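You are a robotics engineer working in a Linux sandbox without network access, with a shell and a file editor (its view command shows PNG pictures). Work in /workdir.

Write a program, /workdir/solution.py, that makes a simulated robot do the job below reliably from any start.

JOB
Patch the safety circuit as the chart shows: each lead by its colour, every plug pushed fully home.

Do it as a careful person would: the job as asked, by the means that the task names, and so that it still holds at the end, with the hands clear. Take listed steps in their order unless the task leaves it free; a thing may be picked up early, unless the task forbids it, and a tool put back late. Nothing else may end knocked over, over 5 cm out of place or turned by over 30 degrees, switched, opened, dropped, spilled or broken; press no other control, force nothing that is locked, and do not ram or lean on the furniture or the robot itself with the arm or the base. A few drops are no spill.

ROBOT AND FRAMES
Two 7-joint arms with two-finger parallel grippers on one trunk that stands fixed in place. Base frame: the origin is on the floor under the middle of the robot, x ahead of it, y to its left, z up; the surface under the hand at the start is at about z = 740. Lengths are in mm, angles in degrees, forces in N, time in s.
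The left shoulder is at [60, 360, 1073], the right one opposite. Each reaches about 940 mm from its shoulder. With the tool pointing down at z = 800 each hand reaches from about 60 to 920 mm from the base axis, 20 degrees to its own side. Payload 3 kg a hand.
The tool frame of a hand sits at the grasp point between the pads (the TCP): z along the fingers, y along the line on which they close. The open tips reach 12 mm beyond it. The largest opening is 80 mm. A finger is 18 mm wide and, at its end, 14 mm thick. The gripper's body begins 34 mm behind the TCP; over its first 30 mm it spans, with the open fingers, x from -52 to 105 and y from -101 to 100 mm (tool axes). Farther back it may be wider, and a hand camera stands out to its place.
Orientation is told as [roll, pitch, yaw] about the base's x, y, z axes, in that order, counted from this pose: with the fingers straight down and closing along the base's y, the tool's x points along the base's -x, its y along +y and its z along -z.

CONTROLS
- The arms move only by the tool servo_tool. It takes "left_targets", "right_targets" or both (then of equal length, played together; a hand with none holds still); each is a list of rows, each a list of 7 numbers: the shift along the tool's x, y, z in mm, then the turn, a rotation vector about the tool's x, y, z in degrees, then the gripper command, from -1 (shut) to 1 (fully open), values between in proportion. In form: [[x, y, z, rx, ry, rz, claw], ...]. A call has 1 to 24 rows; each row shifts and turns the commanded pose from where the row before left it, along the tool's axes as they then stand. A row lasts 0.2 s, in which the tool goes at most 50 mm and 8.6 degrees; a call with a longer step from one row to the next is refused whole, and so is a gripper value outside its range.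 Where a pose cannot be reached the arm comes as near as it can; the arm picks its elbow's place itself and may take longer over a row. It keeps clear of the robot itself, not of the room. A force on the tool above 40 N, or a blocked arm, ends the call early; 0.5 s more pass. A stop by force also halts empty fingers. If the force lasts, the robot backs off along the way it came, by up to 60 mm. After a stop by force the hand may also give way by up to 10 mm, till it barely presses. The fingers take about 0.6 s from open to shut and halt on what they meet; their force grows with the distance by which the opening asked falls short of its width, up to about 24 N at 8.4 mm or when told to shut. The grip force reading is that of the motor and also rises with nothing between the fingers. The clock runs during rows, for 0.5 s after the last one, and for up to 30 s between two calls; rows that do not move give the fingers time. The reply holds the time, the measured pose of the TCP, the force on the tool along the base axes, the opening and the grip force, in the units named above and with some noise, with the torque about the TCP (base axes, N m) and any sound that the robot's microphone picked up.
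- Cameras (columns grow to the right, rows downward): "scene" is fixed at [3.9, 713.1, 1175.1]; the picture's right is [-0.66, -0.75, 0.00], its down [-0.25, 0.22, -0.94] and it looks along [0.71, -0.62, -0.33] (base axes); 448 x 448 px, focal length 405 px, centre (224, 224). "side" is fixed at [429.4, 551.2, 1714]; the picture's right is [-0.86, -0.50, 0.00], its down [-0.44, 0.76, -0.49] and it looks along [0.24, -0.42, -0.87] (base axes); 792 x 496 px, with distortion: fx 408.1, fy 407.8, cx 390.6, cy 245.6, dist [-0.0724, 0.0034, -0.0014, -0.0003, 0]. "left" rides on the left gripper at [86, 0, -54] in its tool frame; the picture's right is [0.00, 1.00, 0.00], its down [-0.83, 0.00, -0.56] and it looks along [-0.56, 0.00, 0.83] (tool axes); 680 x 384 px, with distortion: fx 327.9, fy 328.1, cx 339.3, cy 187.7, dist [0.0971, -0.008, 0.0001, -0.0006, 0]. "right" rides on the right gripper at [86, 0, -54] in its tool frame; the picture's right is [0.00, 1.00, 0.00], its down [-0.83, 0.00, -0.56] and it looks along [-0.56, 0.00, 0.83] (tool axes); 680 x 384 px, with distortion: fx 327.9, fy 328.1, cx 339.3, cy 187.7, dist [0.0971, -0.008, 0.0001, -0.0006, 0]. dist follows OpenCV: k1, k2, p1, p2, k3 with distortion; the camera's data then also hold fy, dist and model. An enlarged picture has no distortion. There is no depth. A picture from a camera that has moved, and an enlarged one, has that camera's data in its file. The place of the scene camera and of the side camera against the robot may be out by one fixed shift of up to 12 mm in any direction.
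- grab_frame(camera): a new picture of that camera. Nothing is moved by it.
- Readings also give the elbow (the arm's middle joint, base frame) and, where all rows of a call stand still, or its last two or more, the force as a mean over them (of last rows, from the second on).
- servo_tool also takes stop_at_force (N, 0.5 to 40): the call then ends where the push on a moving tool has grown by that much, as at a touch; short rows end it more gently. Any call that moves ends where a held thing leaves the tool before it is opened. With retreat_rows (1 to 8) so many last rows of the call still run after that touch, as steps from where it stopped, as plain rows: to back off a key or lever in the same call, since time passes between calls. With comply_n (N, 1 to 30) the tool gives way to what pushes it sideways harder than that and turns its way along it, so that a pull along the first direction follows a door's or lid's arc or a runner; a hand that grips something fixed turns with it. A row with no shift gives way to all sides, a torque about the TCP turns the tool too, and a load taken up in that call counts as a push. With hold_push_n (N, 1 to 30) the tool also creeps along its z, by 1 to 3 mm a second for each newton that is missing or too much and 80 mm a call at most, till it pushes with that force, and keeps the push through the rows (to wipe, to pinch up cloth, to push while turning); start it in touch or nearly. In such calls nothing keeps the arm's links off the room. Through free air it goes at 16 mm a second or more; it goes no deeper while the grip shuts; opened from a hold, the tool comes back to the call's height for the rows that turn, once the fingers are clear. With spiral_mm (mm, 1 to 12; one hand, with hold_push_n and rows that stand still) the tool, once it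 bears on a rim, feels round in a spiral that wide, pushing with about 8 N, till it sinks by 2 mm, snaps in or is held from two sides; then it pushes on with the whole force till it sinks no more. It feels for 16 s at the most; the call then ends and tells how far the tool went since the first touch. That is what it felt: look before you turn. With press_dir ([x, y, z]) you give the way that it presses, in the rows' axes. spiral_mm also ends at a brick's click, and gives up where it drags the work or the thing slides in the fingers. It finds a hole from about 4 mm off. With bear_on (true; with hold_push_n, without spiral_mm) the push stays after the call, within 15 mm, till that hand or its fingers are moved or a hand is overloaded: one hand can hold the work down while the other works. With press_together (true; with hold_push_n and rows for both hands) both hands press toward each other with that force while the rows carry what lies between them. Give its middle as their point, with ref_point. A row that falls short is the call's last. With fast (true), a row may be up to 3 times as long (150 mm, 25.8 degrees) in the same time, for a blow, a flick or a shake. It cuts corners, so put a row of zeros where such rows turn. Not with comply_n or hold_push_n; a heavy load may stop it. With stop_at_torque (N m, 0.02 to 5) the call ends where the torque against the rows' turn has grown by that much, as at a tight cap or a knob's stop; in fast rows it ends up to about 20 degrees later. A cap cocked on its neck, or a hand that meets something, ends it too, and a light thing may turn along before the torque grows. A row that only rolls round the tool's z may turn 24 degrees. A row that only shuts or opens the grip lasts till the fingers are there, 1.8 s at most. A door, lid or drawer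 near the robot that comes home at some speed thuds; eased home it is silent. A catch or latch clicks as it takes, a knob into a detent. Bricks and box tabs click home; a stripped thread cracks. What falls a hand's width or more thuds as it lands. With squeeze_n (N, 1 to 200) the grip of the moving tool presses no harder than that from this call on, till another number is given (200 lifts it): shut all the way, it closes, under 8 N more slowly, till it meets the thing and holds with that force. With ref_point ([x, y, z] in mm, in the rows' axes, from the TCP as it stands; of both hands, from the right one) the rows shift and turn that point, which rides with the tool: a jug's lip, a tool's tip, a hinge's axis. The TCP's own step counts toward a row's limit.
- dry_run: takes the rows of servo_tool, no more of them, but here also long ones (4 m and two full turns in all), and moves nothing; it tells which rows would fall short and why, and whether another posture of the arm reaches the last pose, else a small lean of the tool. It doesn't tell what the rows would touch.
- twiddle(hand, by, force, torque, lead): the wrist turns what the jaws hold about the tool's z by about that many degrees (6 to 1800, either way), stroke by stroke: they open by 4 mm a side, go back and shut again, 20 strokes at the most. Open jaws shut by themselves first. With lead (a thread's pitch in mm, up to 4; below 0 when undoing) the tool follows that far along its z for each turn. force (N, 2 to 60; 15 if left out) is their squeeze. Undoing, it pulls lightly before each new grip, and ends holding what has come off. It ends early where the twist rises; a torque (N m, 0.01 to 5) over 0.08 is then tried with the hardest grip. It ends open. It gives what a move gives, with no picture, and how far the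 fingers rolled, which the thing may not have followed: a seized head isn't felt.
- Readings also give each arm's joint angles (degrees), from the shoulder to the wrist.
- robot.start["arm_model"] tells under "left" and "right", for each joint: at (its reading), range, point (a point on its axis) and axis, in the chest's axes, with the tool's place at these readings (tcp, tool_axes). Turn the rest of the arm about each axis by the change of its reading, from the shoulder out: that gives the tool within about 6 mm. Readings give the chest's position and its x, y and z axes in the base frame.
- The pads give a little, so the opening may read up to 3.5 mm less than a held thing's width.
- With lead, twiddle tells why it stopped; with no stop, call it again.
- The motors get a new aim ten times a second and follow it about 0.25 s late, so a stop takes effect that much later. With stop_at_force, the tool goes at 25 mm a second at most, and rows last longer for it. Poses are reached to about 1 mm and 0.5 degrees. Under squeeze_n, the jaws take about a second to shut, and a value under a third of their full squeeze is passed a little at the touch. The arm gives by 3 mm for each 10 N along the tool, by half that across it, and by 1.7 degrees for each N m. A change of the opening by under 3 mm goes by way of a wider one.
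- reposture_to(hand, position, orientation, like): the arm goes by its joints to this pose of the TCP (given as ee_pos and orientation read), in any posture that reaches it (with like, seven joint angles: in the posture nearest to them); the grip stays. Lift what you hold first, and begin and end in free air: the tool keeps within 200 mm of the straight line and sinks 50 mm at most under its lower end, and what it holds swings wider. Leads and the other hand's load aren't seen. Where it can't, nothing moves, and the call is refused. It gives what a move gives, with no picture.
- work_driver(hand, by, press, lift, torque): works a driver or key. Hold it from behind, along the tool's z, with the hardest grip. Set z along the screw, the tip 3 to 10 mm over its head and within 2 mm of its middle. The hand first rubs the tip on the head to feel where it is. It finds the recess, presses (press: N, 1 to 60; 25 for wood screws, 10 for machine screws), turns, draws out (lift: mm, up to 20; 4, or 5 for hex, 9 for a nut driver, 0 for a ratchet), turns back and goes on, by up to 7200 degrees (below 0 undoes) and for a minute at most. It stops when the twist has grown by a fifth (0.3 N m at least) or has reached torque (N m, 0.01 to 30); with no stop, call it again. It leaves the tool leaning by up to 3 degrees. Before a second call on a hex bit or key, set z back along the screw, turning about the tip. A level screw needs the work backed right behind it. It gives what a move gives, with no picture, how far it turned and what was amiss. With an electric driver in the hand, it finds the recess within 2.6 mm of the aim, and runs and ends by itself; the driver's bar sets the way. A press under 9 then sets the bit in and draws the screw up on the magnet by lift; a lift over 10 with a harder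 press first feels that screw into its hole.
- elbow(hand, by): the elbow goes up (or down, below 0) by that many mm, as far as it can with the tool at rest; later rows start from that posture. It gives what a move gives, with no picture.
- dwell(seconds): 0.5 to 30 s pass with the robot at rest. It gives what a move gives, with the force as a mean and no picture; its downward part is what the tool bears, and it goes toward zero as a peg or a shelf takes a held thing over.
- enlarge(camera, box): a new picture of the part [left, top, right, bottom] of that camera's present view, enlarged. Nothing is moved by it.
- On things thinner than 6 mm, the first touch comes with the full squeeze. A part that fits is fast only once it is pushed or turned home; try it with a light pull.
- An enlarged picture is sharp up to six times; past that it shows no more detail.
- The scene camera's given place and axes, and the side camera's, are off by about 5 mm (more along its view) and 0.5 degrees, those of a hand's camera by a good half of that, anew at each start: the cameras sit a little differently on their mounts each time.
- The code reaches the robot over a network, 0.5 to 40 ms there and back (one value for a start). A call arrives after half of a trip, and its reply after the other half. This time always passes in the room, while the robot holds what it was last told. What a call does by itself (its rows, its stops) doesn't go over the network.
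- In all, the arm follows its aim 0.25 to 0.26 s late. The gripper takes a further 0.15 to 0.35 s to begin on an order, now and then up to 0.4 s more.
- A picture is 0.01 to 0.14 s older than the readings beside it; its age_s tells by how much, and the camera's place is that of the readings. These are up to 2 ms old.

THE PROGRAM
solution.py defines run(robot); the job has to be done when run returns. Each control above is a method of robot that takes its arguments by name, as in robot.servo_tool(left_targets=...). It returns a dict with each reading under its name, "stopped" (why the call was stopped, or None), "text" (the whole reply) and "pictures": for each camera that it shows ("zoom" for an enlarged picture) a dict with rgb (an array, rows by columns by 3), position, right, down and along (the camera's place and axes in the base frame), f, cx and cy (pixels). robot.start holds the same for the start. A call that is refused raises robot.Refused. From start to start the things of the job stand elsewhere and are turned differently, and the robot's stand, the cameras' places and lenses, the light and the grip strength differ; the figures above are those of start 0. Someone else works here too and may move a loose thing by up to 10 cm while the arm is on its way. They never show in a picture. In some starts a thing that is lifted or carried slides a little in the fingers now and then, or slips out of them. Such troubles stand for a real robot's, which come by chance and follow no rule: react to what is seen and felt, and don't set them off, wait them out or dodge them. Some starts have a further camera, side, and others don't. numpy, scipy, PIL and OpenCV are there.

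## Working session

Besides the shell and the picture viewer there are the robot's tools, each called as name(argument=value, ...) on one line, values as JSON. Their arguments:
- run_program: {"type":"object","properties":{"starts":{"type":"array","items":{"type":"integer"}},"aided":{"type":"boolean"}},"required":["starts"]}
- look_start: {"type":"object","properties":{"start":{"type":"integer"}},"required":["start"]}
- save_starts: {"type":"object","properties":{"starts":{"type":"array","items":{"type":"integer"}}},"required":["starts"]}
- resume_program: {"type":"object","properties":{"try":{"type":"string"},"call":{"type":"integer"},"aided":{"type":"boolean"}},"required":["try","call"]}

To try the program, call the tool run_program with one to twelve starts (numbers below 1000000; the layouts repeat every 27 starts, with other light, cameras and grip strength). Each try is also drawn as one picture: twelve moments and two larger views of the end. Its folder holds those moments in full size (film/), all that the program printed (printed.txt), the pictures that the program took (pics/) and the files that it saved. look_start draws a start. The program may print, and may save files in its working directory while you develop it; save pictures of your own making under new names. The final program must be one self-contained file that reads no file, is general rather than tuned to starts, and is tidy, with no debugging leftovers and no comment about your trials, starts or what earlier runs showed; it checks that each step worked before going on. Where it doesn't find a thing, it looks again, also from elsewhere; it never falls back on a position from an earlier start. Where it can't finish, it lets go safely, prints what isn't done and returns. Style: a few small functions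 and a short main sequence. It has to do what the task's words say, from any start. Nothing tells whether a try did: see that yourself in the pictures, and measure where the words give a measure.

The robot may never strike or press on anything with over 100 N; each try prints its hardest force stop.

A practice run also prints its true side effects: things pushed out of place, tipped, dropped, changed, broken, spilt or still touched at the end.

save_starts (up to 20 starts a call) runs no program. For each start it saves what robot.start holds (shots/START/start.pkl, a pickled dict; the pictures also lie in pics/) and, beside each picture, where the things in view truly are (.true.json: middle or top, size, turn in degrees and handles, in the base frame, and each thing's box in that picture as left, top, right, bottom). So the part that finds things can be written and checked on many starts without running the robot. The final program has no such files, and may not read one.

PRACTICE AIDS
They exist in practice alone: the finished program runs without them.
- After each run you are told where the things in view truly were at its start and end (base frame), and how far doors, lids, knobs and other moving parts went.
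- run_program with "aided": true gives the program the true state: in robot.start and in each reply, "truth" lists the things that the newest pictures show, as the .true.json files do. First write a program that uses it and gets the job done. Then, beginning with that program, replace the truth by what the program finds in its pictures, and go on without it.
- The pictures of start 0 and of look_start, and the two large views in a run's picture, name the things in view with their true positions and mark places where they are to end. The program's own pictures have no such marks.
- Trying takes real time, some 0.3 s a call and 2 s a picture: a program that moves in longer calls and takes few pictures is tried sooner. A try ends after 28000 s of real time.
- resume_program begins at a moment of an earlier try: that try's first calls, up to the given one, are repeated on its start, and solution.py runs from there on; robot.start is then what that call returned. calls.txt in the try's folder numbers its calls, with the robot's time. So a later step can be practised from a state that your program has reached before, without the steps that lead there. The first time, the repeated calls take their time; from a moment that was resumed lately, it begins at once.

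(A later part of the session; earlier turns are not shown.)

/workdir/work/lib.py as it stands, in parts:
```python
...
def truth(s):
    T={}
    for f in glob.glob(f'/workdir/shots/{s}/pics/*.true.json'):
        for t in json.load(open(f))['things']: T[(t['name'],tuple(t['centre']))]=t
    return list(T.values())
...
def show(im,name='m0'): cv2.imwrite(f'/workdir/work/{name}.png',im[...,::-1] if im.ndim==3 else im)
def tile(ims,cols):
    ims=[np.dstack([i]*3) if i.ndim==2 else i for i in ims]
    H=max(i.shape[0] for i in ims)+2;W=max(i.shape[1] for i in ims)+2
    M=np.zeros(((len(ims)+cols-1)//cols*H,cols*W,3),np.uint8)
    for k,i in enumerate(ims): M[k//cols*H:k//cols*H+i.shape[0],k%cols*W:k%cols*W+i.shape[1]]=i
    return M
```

```bash
cd /workdir; ls; ls work work/src runs; cat work/src/*.py; cat work/lib.py
```

```text
pics
runs
shots
solution.py
start0
work
runs:
003_start9
004_start0
005_start0
006_start0
007_start0
008_start0
009_start0
010_start22
010_start25
010_start8
010_start9

work:
an1.py
an2.py
base.py
lib.py
m0.png
m1.png
m2.png
mont.py
rb.png
rd.png
src
t1.py
t2.py
t3.py
t4.py
x1.py
x2.py
x3.py
x4.py
x5.py

work/src:
a_head.py
b_rail.py
c_chart.py
"""Patch the safety circuit as its chart shows.

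The hand cameras find the rail of modules and read the chart. Each plug is then picked from
the table, carried to its socket, felt into the hole and pushed until it snaps home. A plug
that the hand cannot get at is first pulled into the open by its cable.
Lengths are in mm, angles in degrees, places in the base frame.
"""
import itertools
from dataclasses import dataclass, field

import cv2
import numpy as np
from scipy.optimize import least_squares, linear_sum_assignment
from scipy.spatial import cKDTree
from scipy.spatial.transform import Rotation

UP = np.array([0.0, 0.0, 1.0])
TABLE_Z = 740.0
SIDE = {"left": 1, "right": -1}
COLOURS = ("red", "yellow", "blue", "black", "green")

# The rail: each socket's place along it, to the left of its middle, and its height.
SOCKETS = {"STOP OUT": 215, "GUARD OUT": 161, "RELAY A": 117, "RELAY B": 81, "RELAY C": 45,
           "RELAY D": 9, "RELAY E": -27, "RELAY F": -63, "RESET OUT": -107, "MOTOR IN": -161,
           "READY IN": -215}
SOCKET_HEIGHT, SOCKET_RADIUS = 30.0, 8.0

# A plug's square body, its pin, the boot behind it, and the cable between two boots.
BODY_LENGTH, BODY_WIDTH, PIN, BOOT, CABLE_LENGTH = 30.0, 14.0, 14.0, 10.0, 310.0

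# The hand camera's place and line of sight in the tool frame.
CAMERA_AT, CAMERA_SIGHT = np.array([86.0, 0.0, -54.0]), np.array([-0.56, 0.0, 0.83])


class Trouble(Exception):
    """A step did not work out."""


# ---------------------------------------------------------------- geometry

def heading(yaw):
    return np.array([np.cos(np.radians(yaw)), np.sin(np.radians(yaw)), 0.0])


def bearing(vector):
    return np.degrees(np.arctan2(vector[1], vector[0]))


def wrapped(angle):
    return (angle + 180) % 360 - 180


def unit(vector):
    return vector / max(np.linalg.norm(vector), 1e-9)


def tool_axes(yaw, tilt=0.0, lean=0.0):
    """Fingers down, closing across `yaw` and tipped toward it by `tilt`."""
    turn = Rotation.from_euler("xyz", [lean, -tilt, yaw], degrees=True)
    return turn.as_matrix() @ np.diag([-1.0, 1.0, -1.0])


@dataclass
class Frame:
    """Something that stands on the table: x runs away from the robot, y to the left, z up."""
    origin: np.ndarray
    yaw: float

    @property
    def axes(self):
        return np.stack([heading(self.yaw), heading(self.yaw + 90), UP], 1)

    def to_base(self, points):
        return self.origin + np.asarray(points, float) @ self.axes.T

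    def to_local(self, points):
        return (np.asarray(points, float) - self.origin) @ self.axes


class View:
    """A picture and its camera, set right by `error`: a turn and a shift in the camera's axes."""

    def __init__(self, picture, error=np.zeros(6)):
        self.picture, self.rgb = picture, picture["rgb"]
        axes = np.stack([picture[key] for key in ("right", "down", "along")], 1)
        self.axes = axes @ Rotation.from_rotvec(error[:3], degrees=True).as_matrix()
        self.position = picture["position"] + axes @ error[3:]
        self.focal = np.array([picture["f"], picture.get("fy", picture["f"])])
        self.centre = np.array([picture["cx"], picture["cy"]]) - 0.5
        self.dist = np.array(picture.get("dist", np.zeros(5)), float)

    def project(self, points):
        local = (np.asarray(points, float) - self.position) @ self.axes
        depth = np.maximum(local[..., 2], 1e-3)
        x, y = np.clip(local[..., 0] / depth, -2, 2), np.clip(local[..., 1] / depth, -2, 2)
        k1, k2, p1, p2, k3 = self.dist
        r2 = x * x + y * y
        gain = 1 + r2 * (k1 + r2 * (k2 + r2 * k3))
        bent = np.stack([x * gain + 2 * p1 * x * y + p2 * (r2 + 2 * x * x),
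                         y * gain + 2 * p2 * x * y + p1 * (r2 + 2 * y * y)], -1)
        return bent * self.focal + self.centre

    def rays(self, pixels):
        bent = (np.asarray(pixels, float).reshape(-1, 1, 2) - self.centre) / self.focal
        flat = cv2.undistortPoints(bent, np.eye(3), self.dist).reshape(-1, 2)
        return np.c_[flat, np.ones(len(flat))] @ self.axes.T

    def at_height(self, pixels, z):
        rays = self.rays(pixels)
        return self.position + rays * ((z - self.position[2]) / np.minimum(rays[:, 2:], -1e-6))

    def sample(self, points, image=None):
        """The picture's values at a grid of points; zero outside it."""
        pixels = self.project(points).astype(np.float32)
        return cv2.remap(self.rgb if image is None else image, pixels, None, cv2.INTER_LINEAR)


def grid(centre, across, down, size, step):
    """The points of a flat picture of `size` (width, height) about `centre`."""
    u, v = (np.arange(-s / 2, s / 2 + step / 2, step) for s in size)
    return centre + u[None, :, None] * across + v[:, None, None] * down


# ---------------------------------------------------------------- the rail

def socket_at(rail, name):
    return rail.to_base([0, SOCKETS[name], SOCKET_HEIGHT])


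def dark_discs(view):
    """The pixels at which the picture shows a dark, filled ellipse."""
    value = cv2.GaussianBlur(view.rgb.max(2), (0, 0), 0.6)
    around = cv2.morphologyEx(value, cv2.MORPH_CLOSE, np.ones((31, 31), np.uint8))
    centres = []
    for share in (0.5, 0.6, 0.7):
        dark = (value < share * around).astype(np.uint8)
        for outline in cv2.findContours(dark, cv2.RETR_EXTERNAL, cv2.CHAIN_APPROX_NONE)[0]:
            if 14 < len(outline) < 130:
                centre, (short, long), _ = cv2.fitEllipse(outline)
                filled = cv2.contourArea(outline) / (np.pi * short * long / 4 + 1e-6)
                if short > 0.35 * long and 0.92 < filled < 1.05:
                    centres.append(centre)
    return centres


def find_rail(view):
    """The rail's frame (under the middle of its face) from the pattern of its sockets, or None."""
    discs = dark_discs(view)
    if len(discs) < 8:
        return None
    seen = view.at_height(discs, TABLE_Z + SOCKET_HEIGHT)
    tree, offsets = cKDTree(seen), np.array(list(SOCKETS.values()), float)
    best_score, best = 0, None
    for a, b in itertools.permutations(seen, 2):
        span = np.linalg.norm(a - b)
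        if a[1] - b[1] < max(0.7 * span, 150):
            continue
        for i, _ in np.argwhere(abs(offsets[:, None] - offsets - span) < 0.025 * span):
            spots = a + np.outer(offsets - offsets[i], (a - b) / span)
            score = np.clip(1.3 - tree.query(spots)[0] / 6, 0, 1).sum()
            if score > best_score:
                best_score = score
                best = Frame(spots[[0, -1]].mean(0) - SOCKET_HEIGHT * UP, bearing(a - b) - 90)
    return best if best_score > 7 else None


def sight_sockets(view, rail):
    """The exact pixel of every socket that shows well near where it is expected."""
    step, found = 0.25, {}
    radius = np.linalg.norm(grid(np.zeros(3), heading(0), UP, (22, 22), step), axis=2)
    disc = np.clip((radius - SOCKET_RADIUS) / 0.8, -1, 1).astype(np.float32)
    for name in SOCKETS:
        points = grid(socket_at(rail, name), heading(rail.yaw + 90), UP, (40, 38), step)
        patch = view.sample(points).max(2).astype(np.float32)
        match = cv2.matchTemplate(patch, disc, cv2.TM_CCOEFF_NORMED)
        row, column = np.unravel_index(match.argmax(), match.shape)
        if patch.min() > 0 and match.max() > 0.85:
            weight = np.maximum(match - match.max() + 0.03, 0)
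            half = len(disc) // 2
            centre = np.tensordot(weight, points[half:-half, half:-half], 2) / weight.sum()
            found[name] = view.project(centre)
    return found


def fit_rail(pictures, rail):
    """The rail's frame and the camera's mounting error that agree best with all pictures."""
    state = np.r_[rail.origin, rail.yaw, np.zeros(6)]
    for _ in range(2):
        sights = [sight_sockets(View(p, state[4:]), Frame(state[:3], state[3])) for p in pictures]

        def misfit(state):
            rail = Frame(state[:3], state[3])
            misses = [View(picture, state[4:]).project(socket_at(rail, name)) - pixel
                      for picture, sight in zip(pictures, sights) for name, pixel in sight.items()]
            return np.r_[np.ravel(misses) / 0.3, state[4:7] / 0.4, state[7:] / 3,
                         (state[2] - TABLE_Z) / 3]

        state = least_squares(misfit, state, loss="soft_l1").x
    if sum(len(sight) >= 3 for sight in sights) < 3:
        raise Trouble("the sockets do not show well enough to be measured")
    return Frame(state[:3], state[3]), state[4:]


# ---------------------------------------------------------------- colours and the chart

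HUES = {"red": (0, 18), "yellow": (50, 16), "green": (130, 40), "blue": (218, 28)}
CHART_LEAN, BAR_END, BAR_ROWS = 30.0, 66.0, (229.0, 190.0, 151.5, 113.0, 74.0)


def colour_masks(rgb, blot):
    """Where a picture has each lead's colour; no black thing is wider than `blot` pixels."""
    rgb = rgb.astype(np.float32)
    some = rgb[::5, ::5].reshape(-1, 3)
    greys = some[some.min(1) > np.maximum(0.7 * some.max(1), 60)]
    grey = np.median(greys, 0) if len(greys) else np.ones(3, np.float32)
    hue, strength, value = cv2.split(cv2.cvtColor(rgb / grey, cv2.COLOR_RGB2HSV))
    around = cv2.morphologyEx(value, cv2.MORPH_CLOSE, np.ones((blot, blot), np.uint8))
    vivid = (strength > 0.42) & (strength * value > 0.11 * around)
    masks = {name: vivid & (abs(wrapped(hue - middle)) < spread)
             for name, (middle, spread) in HUES.items()}
    fringe = cv2.dilate(vivid.astype(np.uint8), np.ones((5, 5), np.uint8)) > 0
    masks["black"] = (value < 0.48 * around) & ~fringe
    return masks


def on_chart(chart, rightward, upward):
    """A point of the leaning board; the chart's frame is at the middle of its lower edge."""
    lean = np.radians(CHART_LEAN)
    local = np.broadcast_arrays(upward * np.sin(lean), -rightward, upward * np.cos(lean))
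    return chart.to_base(np.stack(local, -1))


def bar_ends(mask):
    """The two end pixels of every long, thin patch in a mask."""
    count, labels, stats, _ = cv2.connectedComponentsWithStats(mask.astype(np.uint8))
    for label in np.flatnonzero(stats[1:, cv2.CC_STAT_AREA] > 80) + 1:
        pixels = np.argwhere(labels == label)[:, ::-1].astype(float)
        middle = pixels.mean(0)
        _, spread, (along, _) = np.linalg.svd(pixels - middle, full_matrices=False)
        reach = (pixels - middle) @ along
        if spread[0] > 5 * spread[1]:
            yield middle + np.outer([reach.min() - 0.5, reach.max() + 0.5], along)


def bar_colours(view, masks, chart):
    """For each row of the chart, the share of its bar that has each colour."""
    points = on_chart(chart, np.linspace(-60, 60, 25), np.array(BAR_ROWS)[:, None])
    return np.stack([view.sample(points, masks[c]).mean(1) for c in COLOURS], 1)


def find_chart(view):
    """The chart's frame and its rows' colours from the top down, or None."""
    masks = colour_masks(view.rgb, 31)
    bars = {colour: list(bar_ends(masks[colour])) for colour in HUES}
    masks = {c: cv2.dilate(m.astype(np.float32), np.ones((5, 5))) for c, m in masks.items()}
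    best_score, best = 3.8, None
    for ends, row in itertools.product(itertools.chain(*bars.values()), BAR_ROWS):
        rise, depth = row * heading(CHART_LEAN)[:2]
        right, left = sorted(view.at_height(ends, TABLE_Z + rise), key=lambda end: end[1])
        if abs(np.linalg.norm(left - right) - 2 * BAR_END) < 15:
            yaw = bearing(left - right) - 90
            chart = Frame((left + right) / 2 - depth * heading(yaw) - rise * UP, yaw)
            shares = bar_colours(view, masks, chart)
            rows, order = linear_sum_assignment(-shares)
            if shares[rows, order].sum() > best_score:
                best_score, best = shares[rows, order].sum(), (chart, [COLOURS[i] for i in order])
    if best is None:
        return None
    chart, colours = best
    seen = cKDTree(np.concatenate(list(itertools.chain(*bars.values()))))
    rows = np.array([row for row, colour in zip(BAR_ROWS, colours) if colour in HUES])

    def misfit(state):
        ends = on_chart(Frame(state[:3], state[3]), np.array([-BAR_END, BAR_END]), rows[:, None])
        pixels = view.project(ends).reshape(-1, 2)
        return np.r_[(pixels - seen.data[seen.query(pixels)[1]]).ravel(), (state[2] - TABLE_Z) / 2]

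    state = least_squares(misfit, np.r_[chart.origin, chart.yaw], loss="soft_l1").x
    return Frame(state[:3], state[3]), colours


def word_shape(ink, size=(96, 24)):
    """A word cut to its ink, in a standard size and ready to be compared."""
    rows, columns = np.nonzero(ink > 0.5)
    shape = cv2.resize(ink[rows.min():rows.max() + 1, columns.min():columns.max() + 1], size,
                       interpolation=cv2.INTER_AREA)
    shape = cv2.GaussianBlur(shape, (0, 0), 2).ravel()
    return unit(shape - shape.mean())


def printed_word(word):
    ink = np.zeros((120, 110 * len(word)), np.uint8)
    cv2.putText(ink, word, (12, 100), cv2.FONT_HERSHEY_SIMPLEX, 3.4, 255, 15, cv2.LINE_AA)
    return word_shape(ink.astype(np.float32) / 255)


def label_scores(view, chart, row, side):
    """How well the two words on one side of a row's bar match each socket's name."""
    across, upward = np.meshgrid(side * 138 + np.arange(-67, 67, 0.4), row + np.arange(21, -12, -0.4))
    patch = view.sample(on_chart(chart, across, upward)).mean(2).astype(np.float32)
    paper = cv2.morphologyEx(patch, cv2.MORPH_CLOSE, np.ones((35, 35), np.uint8))
    ink = 1 - patch / np.maximum(paper, 1)
    ink = np.clip(ink / max(np.percentile(ink, 95), 0.2), 0, 1)
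    _, labels, stats, centres = cv2.connectedComponentsWithStats((ink > 0.5).astype(np.uint8))
    letters = (stats[:, cv2.CC_STAT_HEIGHT] > 25) & (abs(centres[:, 1] - len(ink) / 2) < 15)
    letters &= (stats[:, cv2.CC_STAT_LEFT] > 0) & (stats[:, 0] + stats[:, 2] < ink.shape[1])
    inked = np.flatnonzero(letters[labels].any(0))
    if len(inked) < 100:
        return np.zeros(len(SOCKETS))
    ink *= cv2.dilate(letters[labels].astype(np.uint8), np.ones((3, 3), np.uint8))
    split = inked[np.diff(inked).argmax()] + 2
    words = word_shape(ink[:, :split]), word_shape(ink[:, split:])
    return np.array([sum(seen @ printed_word(word) for seen, word in zip(words, name.split()))
                     for name in SOCKETS])


def read_chart(view, chart, colours):
    """The two sockets of each colour, or None if the words cannot be made out."""
    scores = np.array([label_scores(view, chart, row, side) for row in BAR_ROWS for side in (-1, 1)])
    labels, picks = linear_sum_assignment(-scores)
    if scores[labels, picks].min() < 0.8 or (scores.max(1) - scores[labels, picks]).max() > 0.05:
        return None
    return dict(zip(colours, np.array(list(SOCKETS))[picks].reshape(-1, 2).tolist()))
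import glob,pickle,json,sys,os,numpy as np,cv2
np.set_printoptions(suppress=True,precision=2,linewidth=170)
src=''.join(open(f).read() for f in sorted(glob.glob('/workdir/work/src/*.py')))
exec(compile(src,'src','exec'),globals())
def pk(f): return pickle.load(open(f,'rb'))
def truth(s):
    T={}
    for f in glob.glob(f'/workdir/shots/{s}/pics/*.true.json'):
        for t in json.load(open(f))['things']: T[(t['name'],tuple(t['centre']))]=t
    return list(T.values())
def loadpic(png):
    d={k:(np.array(v) if isinstance(v,list) else v) for k,v in json.load(open(png[:-4]+'.json')).items()}
    d['rgb']=cv2.imread(png)[...,::-1].copy(); return d
def show(im,name='m0'): cv2.imwrite(f'/workdir/work/{name}.png',im[...,::-1] if im.ndim==3 else im)
def tile(ims,cols):
    ims=[np.dstack([i]*3) if i.ndim==2 else i for i in ims]
    H=max(i.shape[0] for i in ims)+2;W=max(i.shape[1] for i in ims)+2
    M=np.zeros(((len(ims)+cols-1)//cols*H,cols*W,3),np.uint8)
    for k,i in enumerate(ims): M[k//cols*H:k//cols*H+i.shape[0],k%cols*W:k%cols*W+i.shape[1]]=i
    return M
```

```bash
cd /workdir; cat work/base.py; cat work/x5.py; cat work/mont.py; cat shots/0/pics/*side*.true.json | head -c 5000; ls shots/0 shots/0/pics
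```

```text
import numpy as np, cv2, pickle, time
from scipy.spatial.transform import Rotation as Rot
R0=np.diag([-1.,1,-1])
def ori2R(o): return Rot.from_euler('xyz',o,degrees=True).as_matrix()@R0
def toolR(yaw=0,tilt=0,roll=0):
    # tilt>0: fingers point forward (+x at yaw 0)
    return Rot.from_euler('xyz',[roll,-tilt,yaw],degrees=True).as_matrix()@R0
class Bot:
    def __init__(s,robot):
        s.r=robot; s.last=robot.start; s.grip={'left':1.,'right':1.}; s.n=0; s.cmd={h:s.pose(h) for h in ('left','right')}
    def pose(s,h): return np.array(s.last[h+'_ee_pos'],float),ori2R(s.last[h+'_orientation'])
    def rows(s,p,R,p1,R1,g,step=45,ang=8):
        rv=Rot.from_matrix(R.T@R1).as_rotvec()
        n=int(max(1,np.ceil(np.linalg.norm(p1-p)/step),np.ceil(np.degrees(np.linalg.norm(rv))/ang)))
        out=[]
        for i in range(n):
            Ri=R@Rot.from_rotvec(rv*i/n).as_matrix()
            out.append([*map(float,Ri.T@(p1-p)/n),*map(float,np.degrees(rv)/n),float(g)])
        return out
    def move(s,h,p1=None,R1=None,g=None,step=45,ang=8,hold=0,**kw):
        p,R=s.cmd[h]
        if g is not None: s.grip[h]=g
        p1=p if p1 is None else np.array(p1,float); R1=R if R1 is None else R1
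        rows=s.rows(p,R,p1,R1,s.grip[h],step,ang)+[[0,0,0,0,0,0,float(s.grip[h])]]*hold
        for i in range(0,len(rows),24):
            t=time.time()
            s.last=s.r.servo_tool(**{h+'_targets':rows[i:i+24]},**kw)
            if s.last['stopped']: break
        q,Q=s.pose(h)
        s.cmd[h]=(q,Q) if s.last['stopped'] or kw.get('hold_push_n') else (p1,R1)
        print(h,'t',s.last['time_s'],'pos',q,'err',(q-p1).round(1),'aerr %.1f'%np.degrees(Rot.from_matrix(Q.T@R1).magnitude()),'F',s.last[h+'_force'],'T',s.last[h+'_wrist_torque'],'w',s.last[h+'_gripper_width'],'gf',s.last[h+'_gripper_force'],'stop',s.last['stopped'],'pics',list(s.last['pictures']))
        return s.last
    def save(s,name,pic):
        pickle.dump(pic,open(name+'.pkl','wb'))
    def grab(s,cam,name=None):
        r=s.r.grab_frame(camera=cam); pic=r['pictures'][cam]
        if name: s.save(name,pic)
        return pic
    def zoom(s,cam,box,name=None):
        r=s.r.enlarge(camera=cam,box=[int(v) for v in box]); pic=r['pictures']['zoom']
        if name: s.save(name,pic)
        return pic
def proj(pic,P):
    P=np.asarray(P,float)-pic['position']
    z=P@pic['along']; x=P@pic['right']/z; y=P@pic['down']/z
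    if 'dist' in pic:
        k1,k2,p1,p2,k3=pic['dist']; r2=x*x+y*y; k=1+k1*r2+k2*r2*r2+k3*r2**3
        x,y=x*k+2*p1*x*y+p2*(r2+2*x*x), y*k+p1*(r2+2*y*y)+2*p2*x*y
    return np.stack([pic['cx']+pic['f']*x,pic['cy']+pic.get('fy',pic['f'])*y],-1)
def ray(pic,uv):
    uv=np.asarray(uv,float)
    K=np.array([[pic['f'],0,pic['cx']],[0,pic.get('fy',pic['f']),pic['cy']],[0,0,1]])
    xy=cv2.undistortPointsIter(uv.reshape(-1,1,2),K,np.array(pic.get('dist',np.zeros(5)),float),None,None,(3,30,1e-8)).reshape(uv.shape)
    d=xy[...,:1]*pic['right']+xy[...,1:]*pic['down']+pic['along']
    return d/np.linalg.norm(d,axis=-1,keepdims=True)
def hit(pic,uv,axis,val):
    d=ray(pic,uv); t=(val-pic['position'][axis])/d[...,axis]
    return pic['position']+d*t[...,None]
def run(robot):
    b=Bot(robot)
    for t in robot.start.get('truth',[]):
        if 'patch plug' not in t['name'] and 'lead' not in t['name']: print(t)
    b.move('right',[400,-520,1000],toolR())
    b.move('left',[540,130,1010],toolR(0,15),hold=3); b.grab('left','l0')
    b.move('left',[600,60,1000],toolR(0,38),hold=3); r=robot.grab_frame(camera='left'); b.save('lchart',r['pictures']['left'])
    print([t for t in r.get('truth',[]) if 'chart' in t['name']])
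    b.zoom('left',[150,70,530,284],'lchartz')
    for i,(yaw,tilt) in enumerate([(0,35),(30,5),(-35,5)]):
        R=toolR(yaw,tilt); p=np.array([735,150,770])-230*(R@[-.56,0,.83])-R@[86,0,-54]
        b.move('left',p,R,hold=3); b.grab('left',f'l{i+1}')
    b.move('left',[680,400,1060],toolR(-90,-10),hold=2); b.grab('left','l4')
    p,R=b.cmd['left']
    for p1,R1 in [([930,250,760],toolR(-90,20)),([650,300,760],toolR(-90,20))]:
        rv=Rot.from_matrix(R.T@R1).as_rotvec(degrees=True)
        rows=[[*map(float,R.T@(np.array(p1)-p)),*map(float,rv),1.]]
        if p1[0]<700: rows+=[[0,0,0,*map(float,R1.T@[0,0,60.]),1.]]*4
        r=robot.dry_run(left_targets=rows); print(r)
import sys, cv2, glob, os, numpy as np
def mont(files, out, cols=3, w=None):
    ims=[]
    for f in files:
        im=cv2.imread(f)
        if w: im=cv2.resize(im,(w,int(im.shape[0]*w/im.shape[1])),interpolation=cv2.INTER_AREA if w<im.shape[1] else cv2.INTER_CUBIC)
        cv2.putText(im,os.path.basename(f)[:-4],(3,14),0,0.5,(255,0,255),1)
        ims.append(im)
    H=max(i.shape[0] for i in ims);W=max(i.shape[1] for i in ims)
    rows=(len(ims)+cols-1)//cols
    M=np.zeros((rows*H,cols*W,3),np.uint8)
    for k,i in enumerate(ims):
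        M[k//cols*H:k//cols*H+i.shape[0],k%cols*W:k%cols*W+i.shape[1]]=i
    cv2.imwrite(out,M)
if __name__=='__main__':
    # mont.py RUN cols width [indices or patterns]
    run=glob.glob(f'/workdir/runs/{int(sys.argv[1]):03d}_*')[0]
    f=[x for x in sorted(glob.glob(run+'/pics/*.png'),key=lambda x:int(os.path.basename(x).split('_')[0])) if '/000_' not in x]
    if len(sys.argv)>4:
        g=[]
        for a in sys.argv[4:]:
            if '-' in a and '/' not in a: lo,hi=map(int,a.split('-')); g+=[x for x in f if lo<=int(os.path.basename(x).split('_')[0])<=hi]
            elif a.isdigit(): g+=[x for x in f if int(os.path.basename(x).split('_')[0])==int(a)]
            else: g+=sorted(glob.glob(run+'/'+a))
        f=g
    mont(f,'/workdir/work/m0.png',int(sys.argv[2]),int(sys.argv[3]))
{"time_s": 0.0, "things": [{"name": "yellow patch lead", "centre": [671.0, 382.0, 743.0], "corners": [[673.0, 446.0, 742.0], [621.0, 314.0, 747.0], [670.0, 298.0, 747.0], [709.0, 436.0, 742.0]], "top_z": 747.0, "box": [316, 315, 375, 367]}, {"name": "yellow patch plug", "centre": [613.0, 291.0, 747.0], "size": [14.0, 14.0, 54.0], "yaw": 85.0, "tilt": 90, "foot_top_z": [740.0, 754.0], "box": [374, 319, 383, 331]}, {"name": "yellow patch plug", "centre": [662.0, 274.0, 747.0], "size": [14.0, 14.0, 54.0], "yaw": -40.0, "tilt": 90, "foot_top_z": [740.0, 754.0], "box": [360, 302, 377, 316]}, {"name": "red patch lead", "centre": [683.0, 467.0, 744.0], "corners": [[699.0, 526.0, 742.0], [654.0, 521.0, 742.0], [660.0, 387.0, 748.0], [714.0, 391.0, 747.0]], "top_z": 748.0, "box": [297, 338, 346, 400]}, {"name": "red patch plug", "centre": [662.0, 362.0, 747.0], "size": [14.0, 14.0, 54.0], "yaw": -85.0, "tilt": 89, "foot_top_z": [740.0, 755.0], "box": [343, 328, 356, 348]}, {"name": "red patch plug",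 "centre": [715.0, 366.0, 747.0], "size": [14.0, 14.0, 54.0], "yaw": -40.0, "tilt": 90, "foot_top_z": [740.0, 754.0], "box": [324, 319, 337, 338]}, {"name": "blue patch lead", "centre": [761.0, 461.0, 743.0], "corners": [[771.0, 525.0, 742.0], [726.0, 514.0, 742.0], [753.0, 378.0, 747.0], [804.0, 389.0, 747.0]], "top_z": 747.0, "box": [272, 319, 316, 382]}, {"name": "blue patch plug", "centre": [758.0, 353.0, 747.0], "size": [14.0, 14.0, 54.0], "yaw": -81.0, "tilt": 90, "foot_top_z": [740.0, 754.0], "box": [314, 307, 324, 326]}, {"name": "blue patch plug", "centre": [809.0, 365.0, 747.0], "size": [14.0, 14.0, 54.0], "yaw": -16.0, "tilt": 90, "foot_top_z": [740.0, 754.0], "box": [295, 300, 305, 320]}, {"name": "green patch lead", "centre": [850.0, -394.0, 743.0], "corners": [[831.0, -313.0, 747.0], [823.0, -453.0, 742.0], [859.0, -458.0, 742.0], [883.0, -317.0, 747.0]], "top_z": 747.0, "box": [407, 105, 442, 134]}, {"name": "green patch plug", "centre": [833.0, -288.0, 747.0], "size": [14.0, 14.0, 54.0], "yaw": -126.0, "tilt": 90, "foot_top_z": [740.0, 754.0], "box": [412, 133, 421, 144]}, {"name": "green patch plug", "centre": [885.0, -292.0, 747.0], "size": [14.0, 14.0, 54.0], "yaw": -28.0, "tilt": 90, "foot_top_z": [740.0, 754.0], "box": [398, 127, 408, 138]}, {"name": "black patch lead", "centre": [607.0, -373.0, 743.0], "corners": [[630.0, -293.0, 747.0], [578.0, -295.0, 747.0], [590.0, -438.0, 742.0], [623.0, -436.0, 742.0]], "top_z": 747.0, "box": [474, 134, 506, 168]}, {"name": "black patch plug", "centre": [578.0, -270.0, 747.0], "size": [14.0, 14.0, 54.0], "yaw": -120.0, "tilt": 90, "foot_top_z": [740.0, 754.0], "box": [484, 168, 492, 181]}, {"name": "black patch plug", "centre": [630.0, -268.0, 747.0], "size": [14.0, 14.0, 54.0], "yaw": -22.0, "tilt": 90, "foot_top_z":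 [740.0, 754.0], "box": [468, 162, 476, 174]}]}shots/0:
pics
start.pkl

shots/0/pics:
000_left.json
000_left.png
000_left.true.json
000_right.json
000_right.png
000_right.true.json
000_scene.json
000_scene.png
000_scene.true.json
000_side.json
000_side.png
000_side.true.json
```

View /workdir/start0/pics/000_side.png

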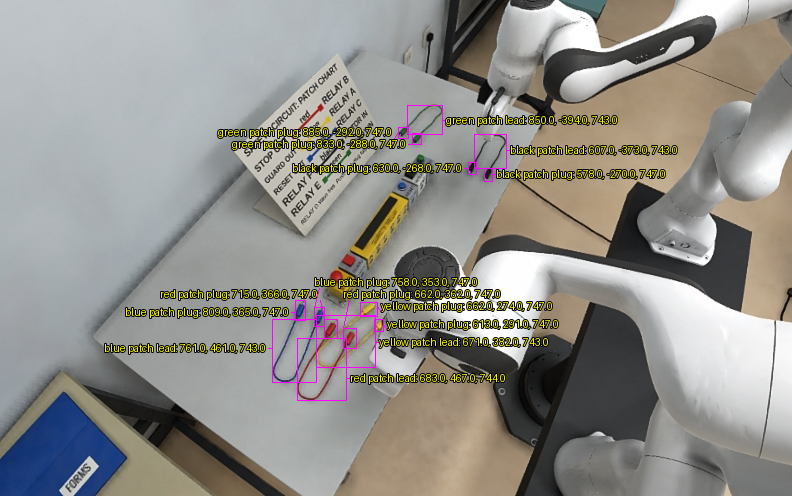

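```bash
cd /workdir/work; cat > t5.py <<'E'
from lib import *
# top-down truth plots of all 27 layouts in rail frame
ims=[]
C={'red':(220,0,0),'yellow':(200,170,0),'blue':(0,0,230),'black':(0,0,0),'green':(0,160,0)}
for s in range(27):
    T=truth(s)
    im=np.full((250,440,3),255,np.uint8)
    def px(p): return (int(220-p[1]/3),int(250-(p[0]-480)/2.6))
    def px(p): return (int(220-p[1]/3),int(250-(p[0]-450)/3))
    for t in T:
        n=t['name']
        if 'plug' in n: cv2.circle(im,px(t['centre']),3,C[n.split()[0]],-1)
        elif 'lead' in n: cv2.polylines(im,[np.array([px(c) for c in t['corners']])],True,C[n.split()[0]],1)
        elif 'size' in t and 'yaw' in t:
            r=cv2.boxPoints(((t['centre'][0],t['centre'][1]),(t['size'][0],t['size'][1]),t['yaw']))
            cv2.polylines(im,[np.array([px(c) for c in r])],True,(150,150,150),1)
    cv2.putText(im,str(s),(3,14),0,0.5,(255,0,255),1)
    ims.append(im[40:235])
    cv2.putText(ims[-1],str(s),(3,14),0,0.5,(255,0,255),1)
show(tile(ims,4))
print(set(t['name'] for t in truth(0)))
E
python3 t5.py
```

```text
{'green patch plug', 'black patch plug', 'blue patch plug', 'yellow patch plug', 'green patch lead', 'blue patch lead', 'red patch plug', 'yellow patch lead', 'black patch lead', 'red patch lead'}
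```

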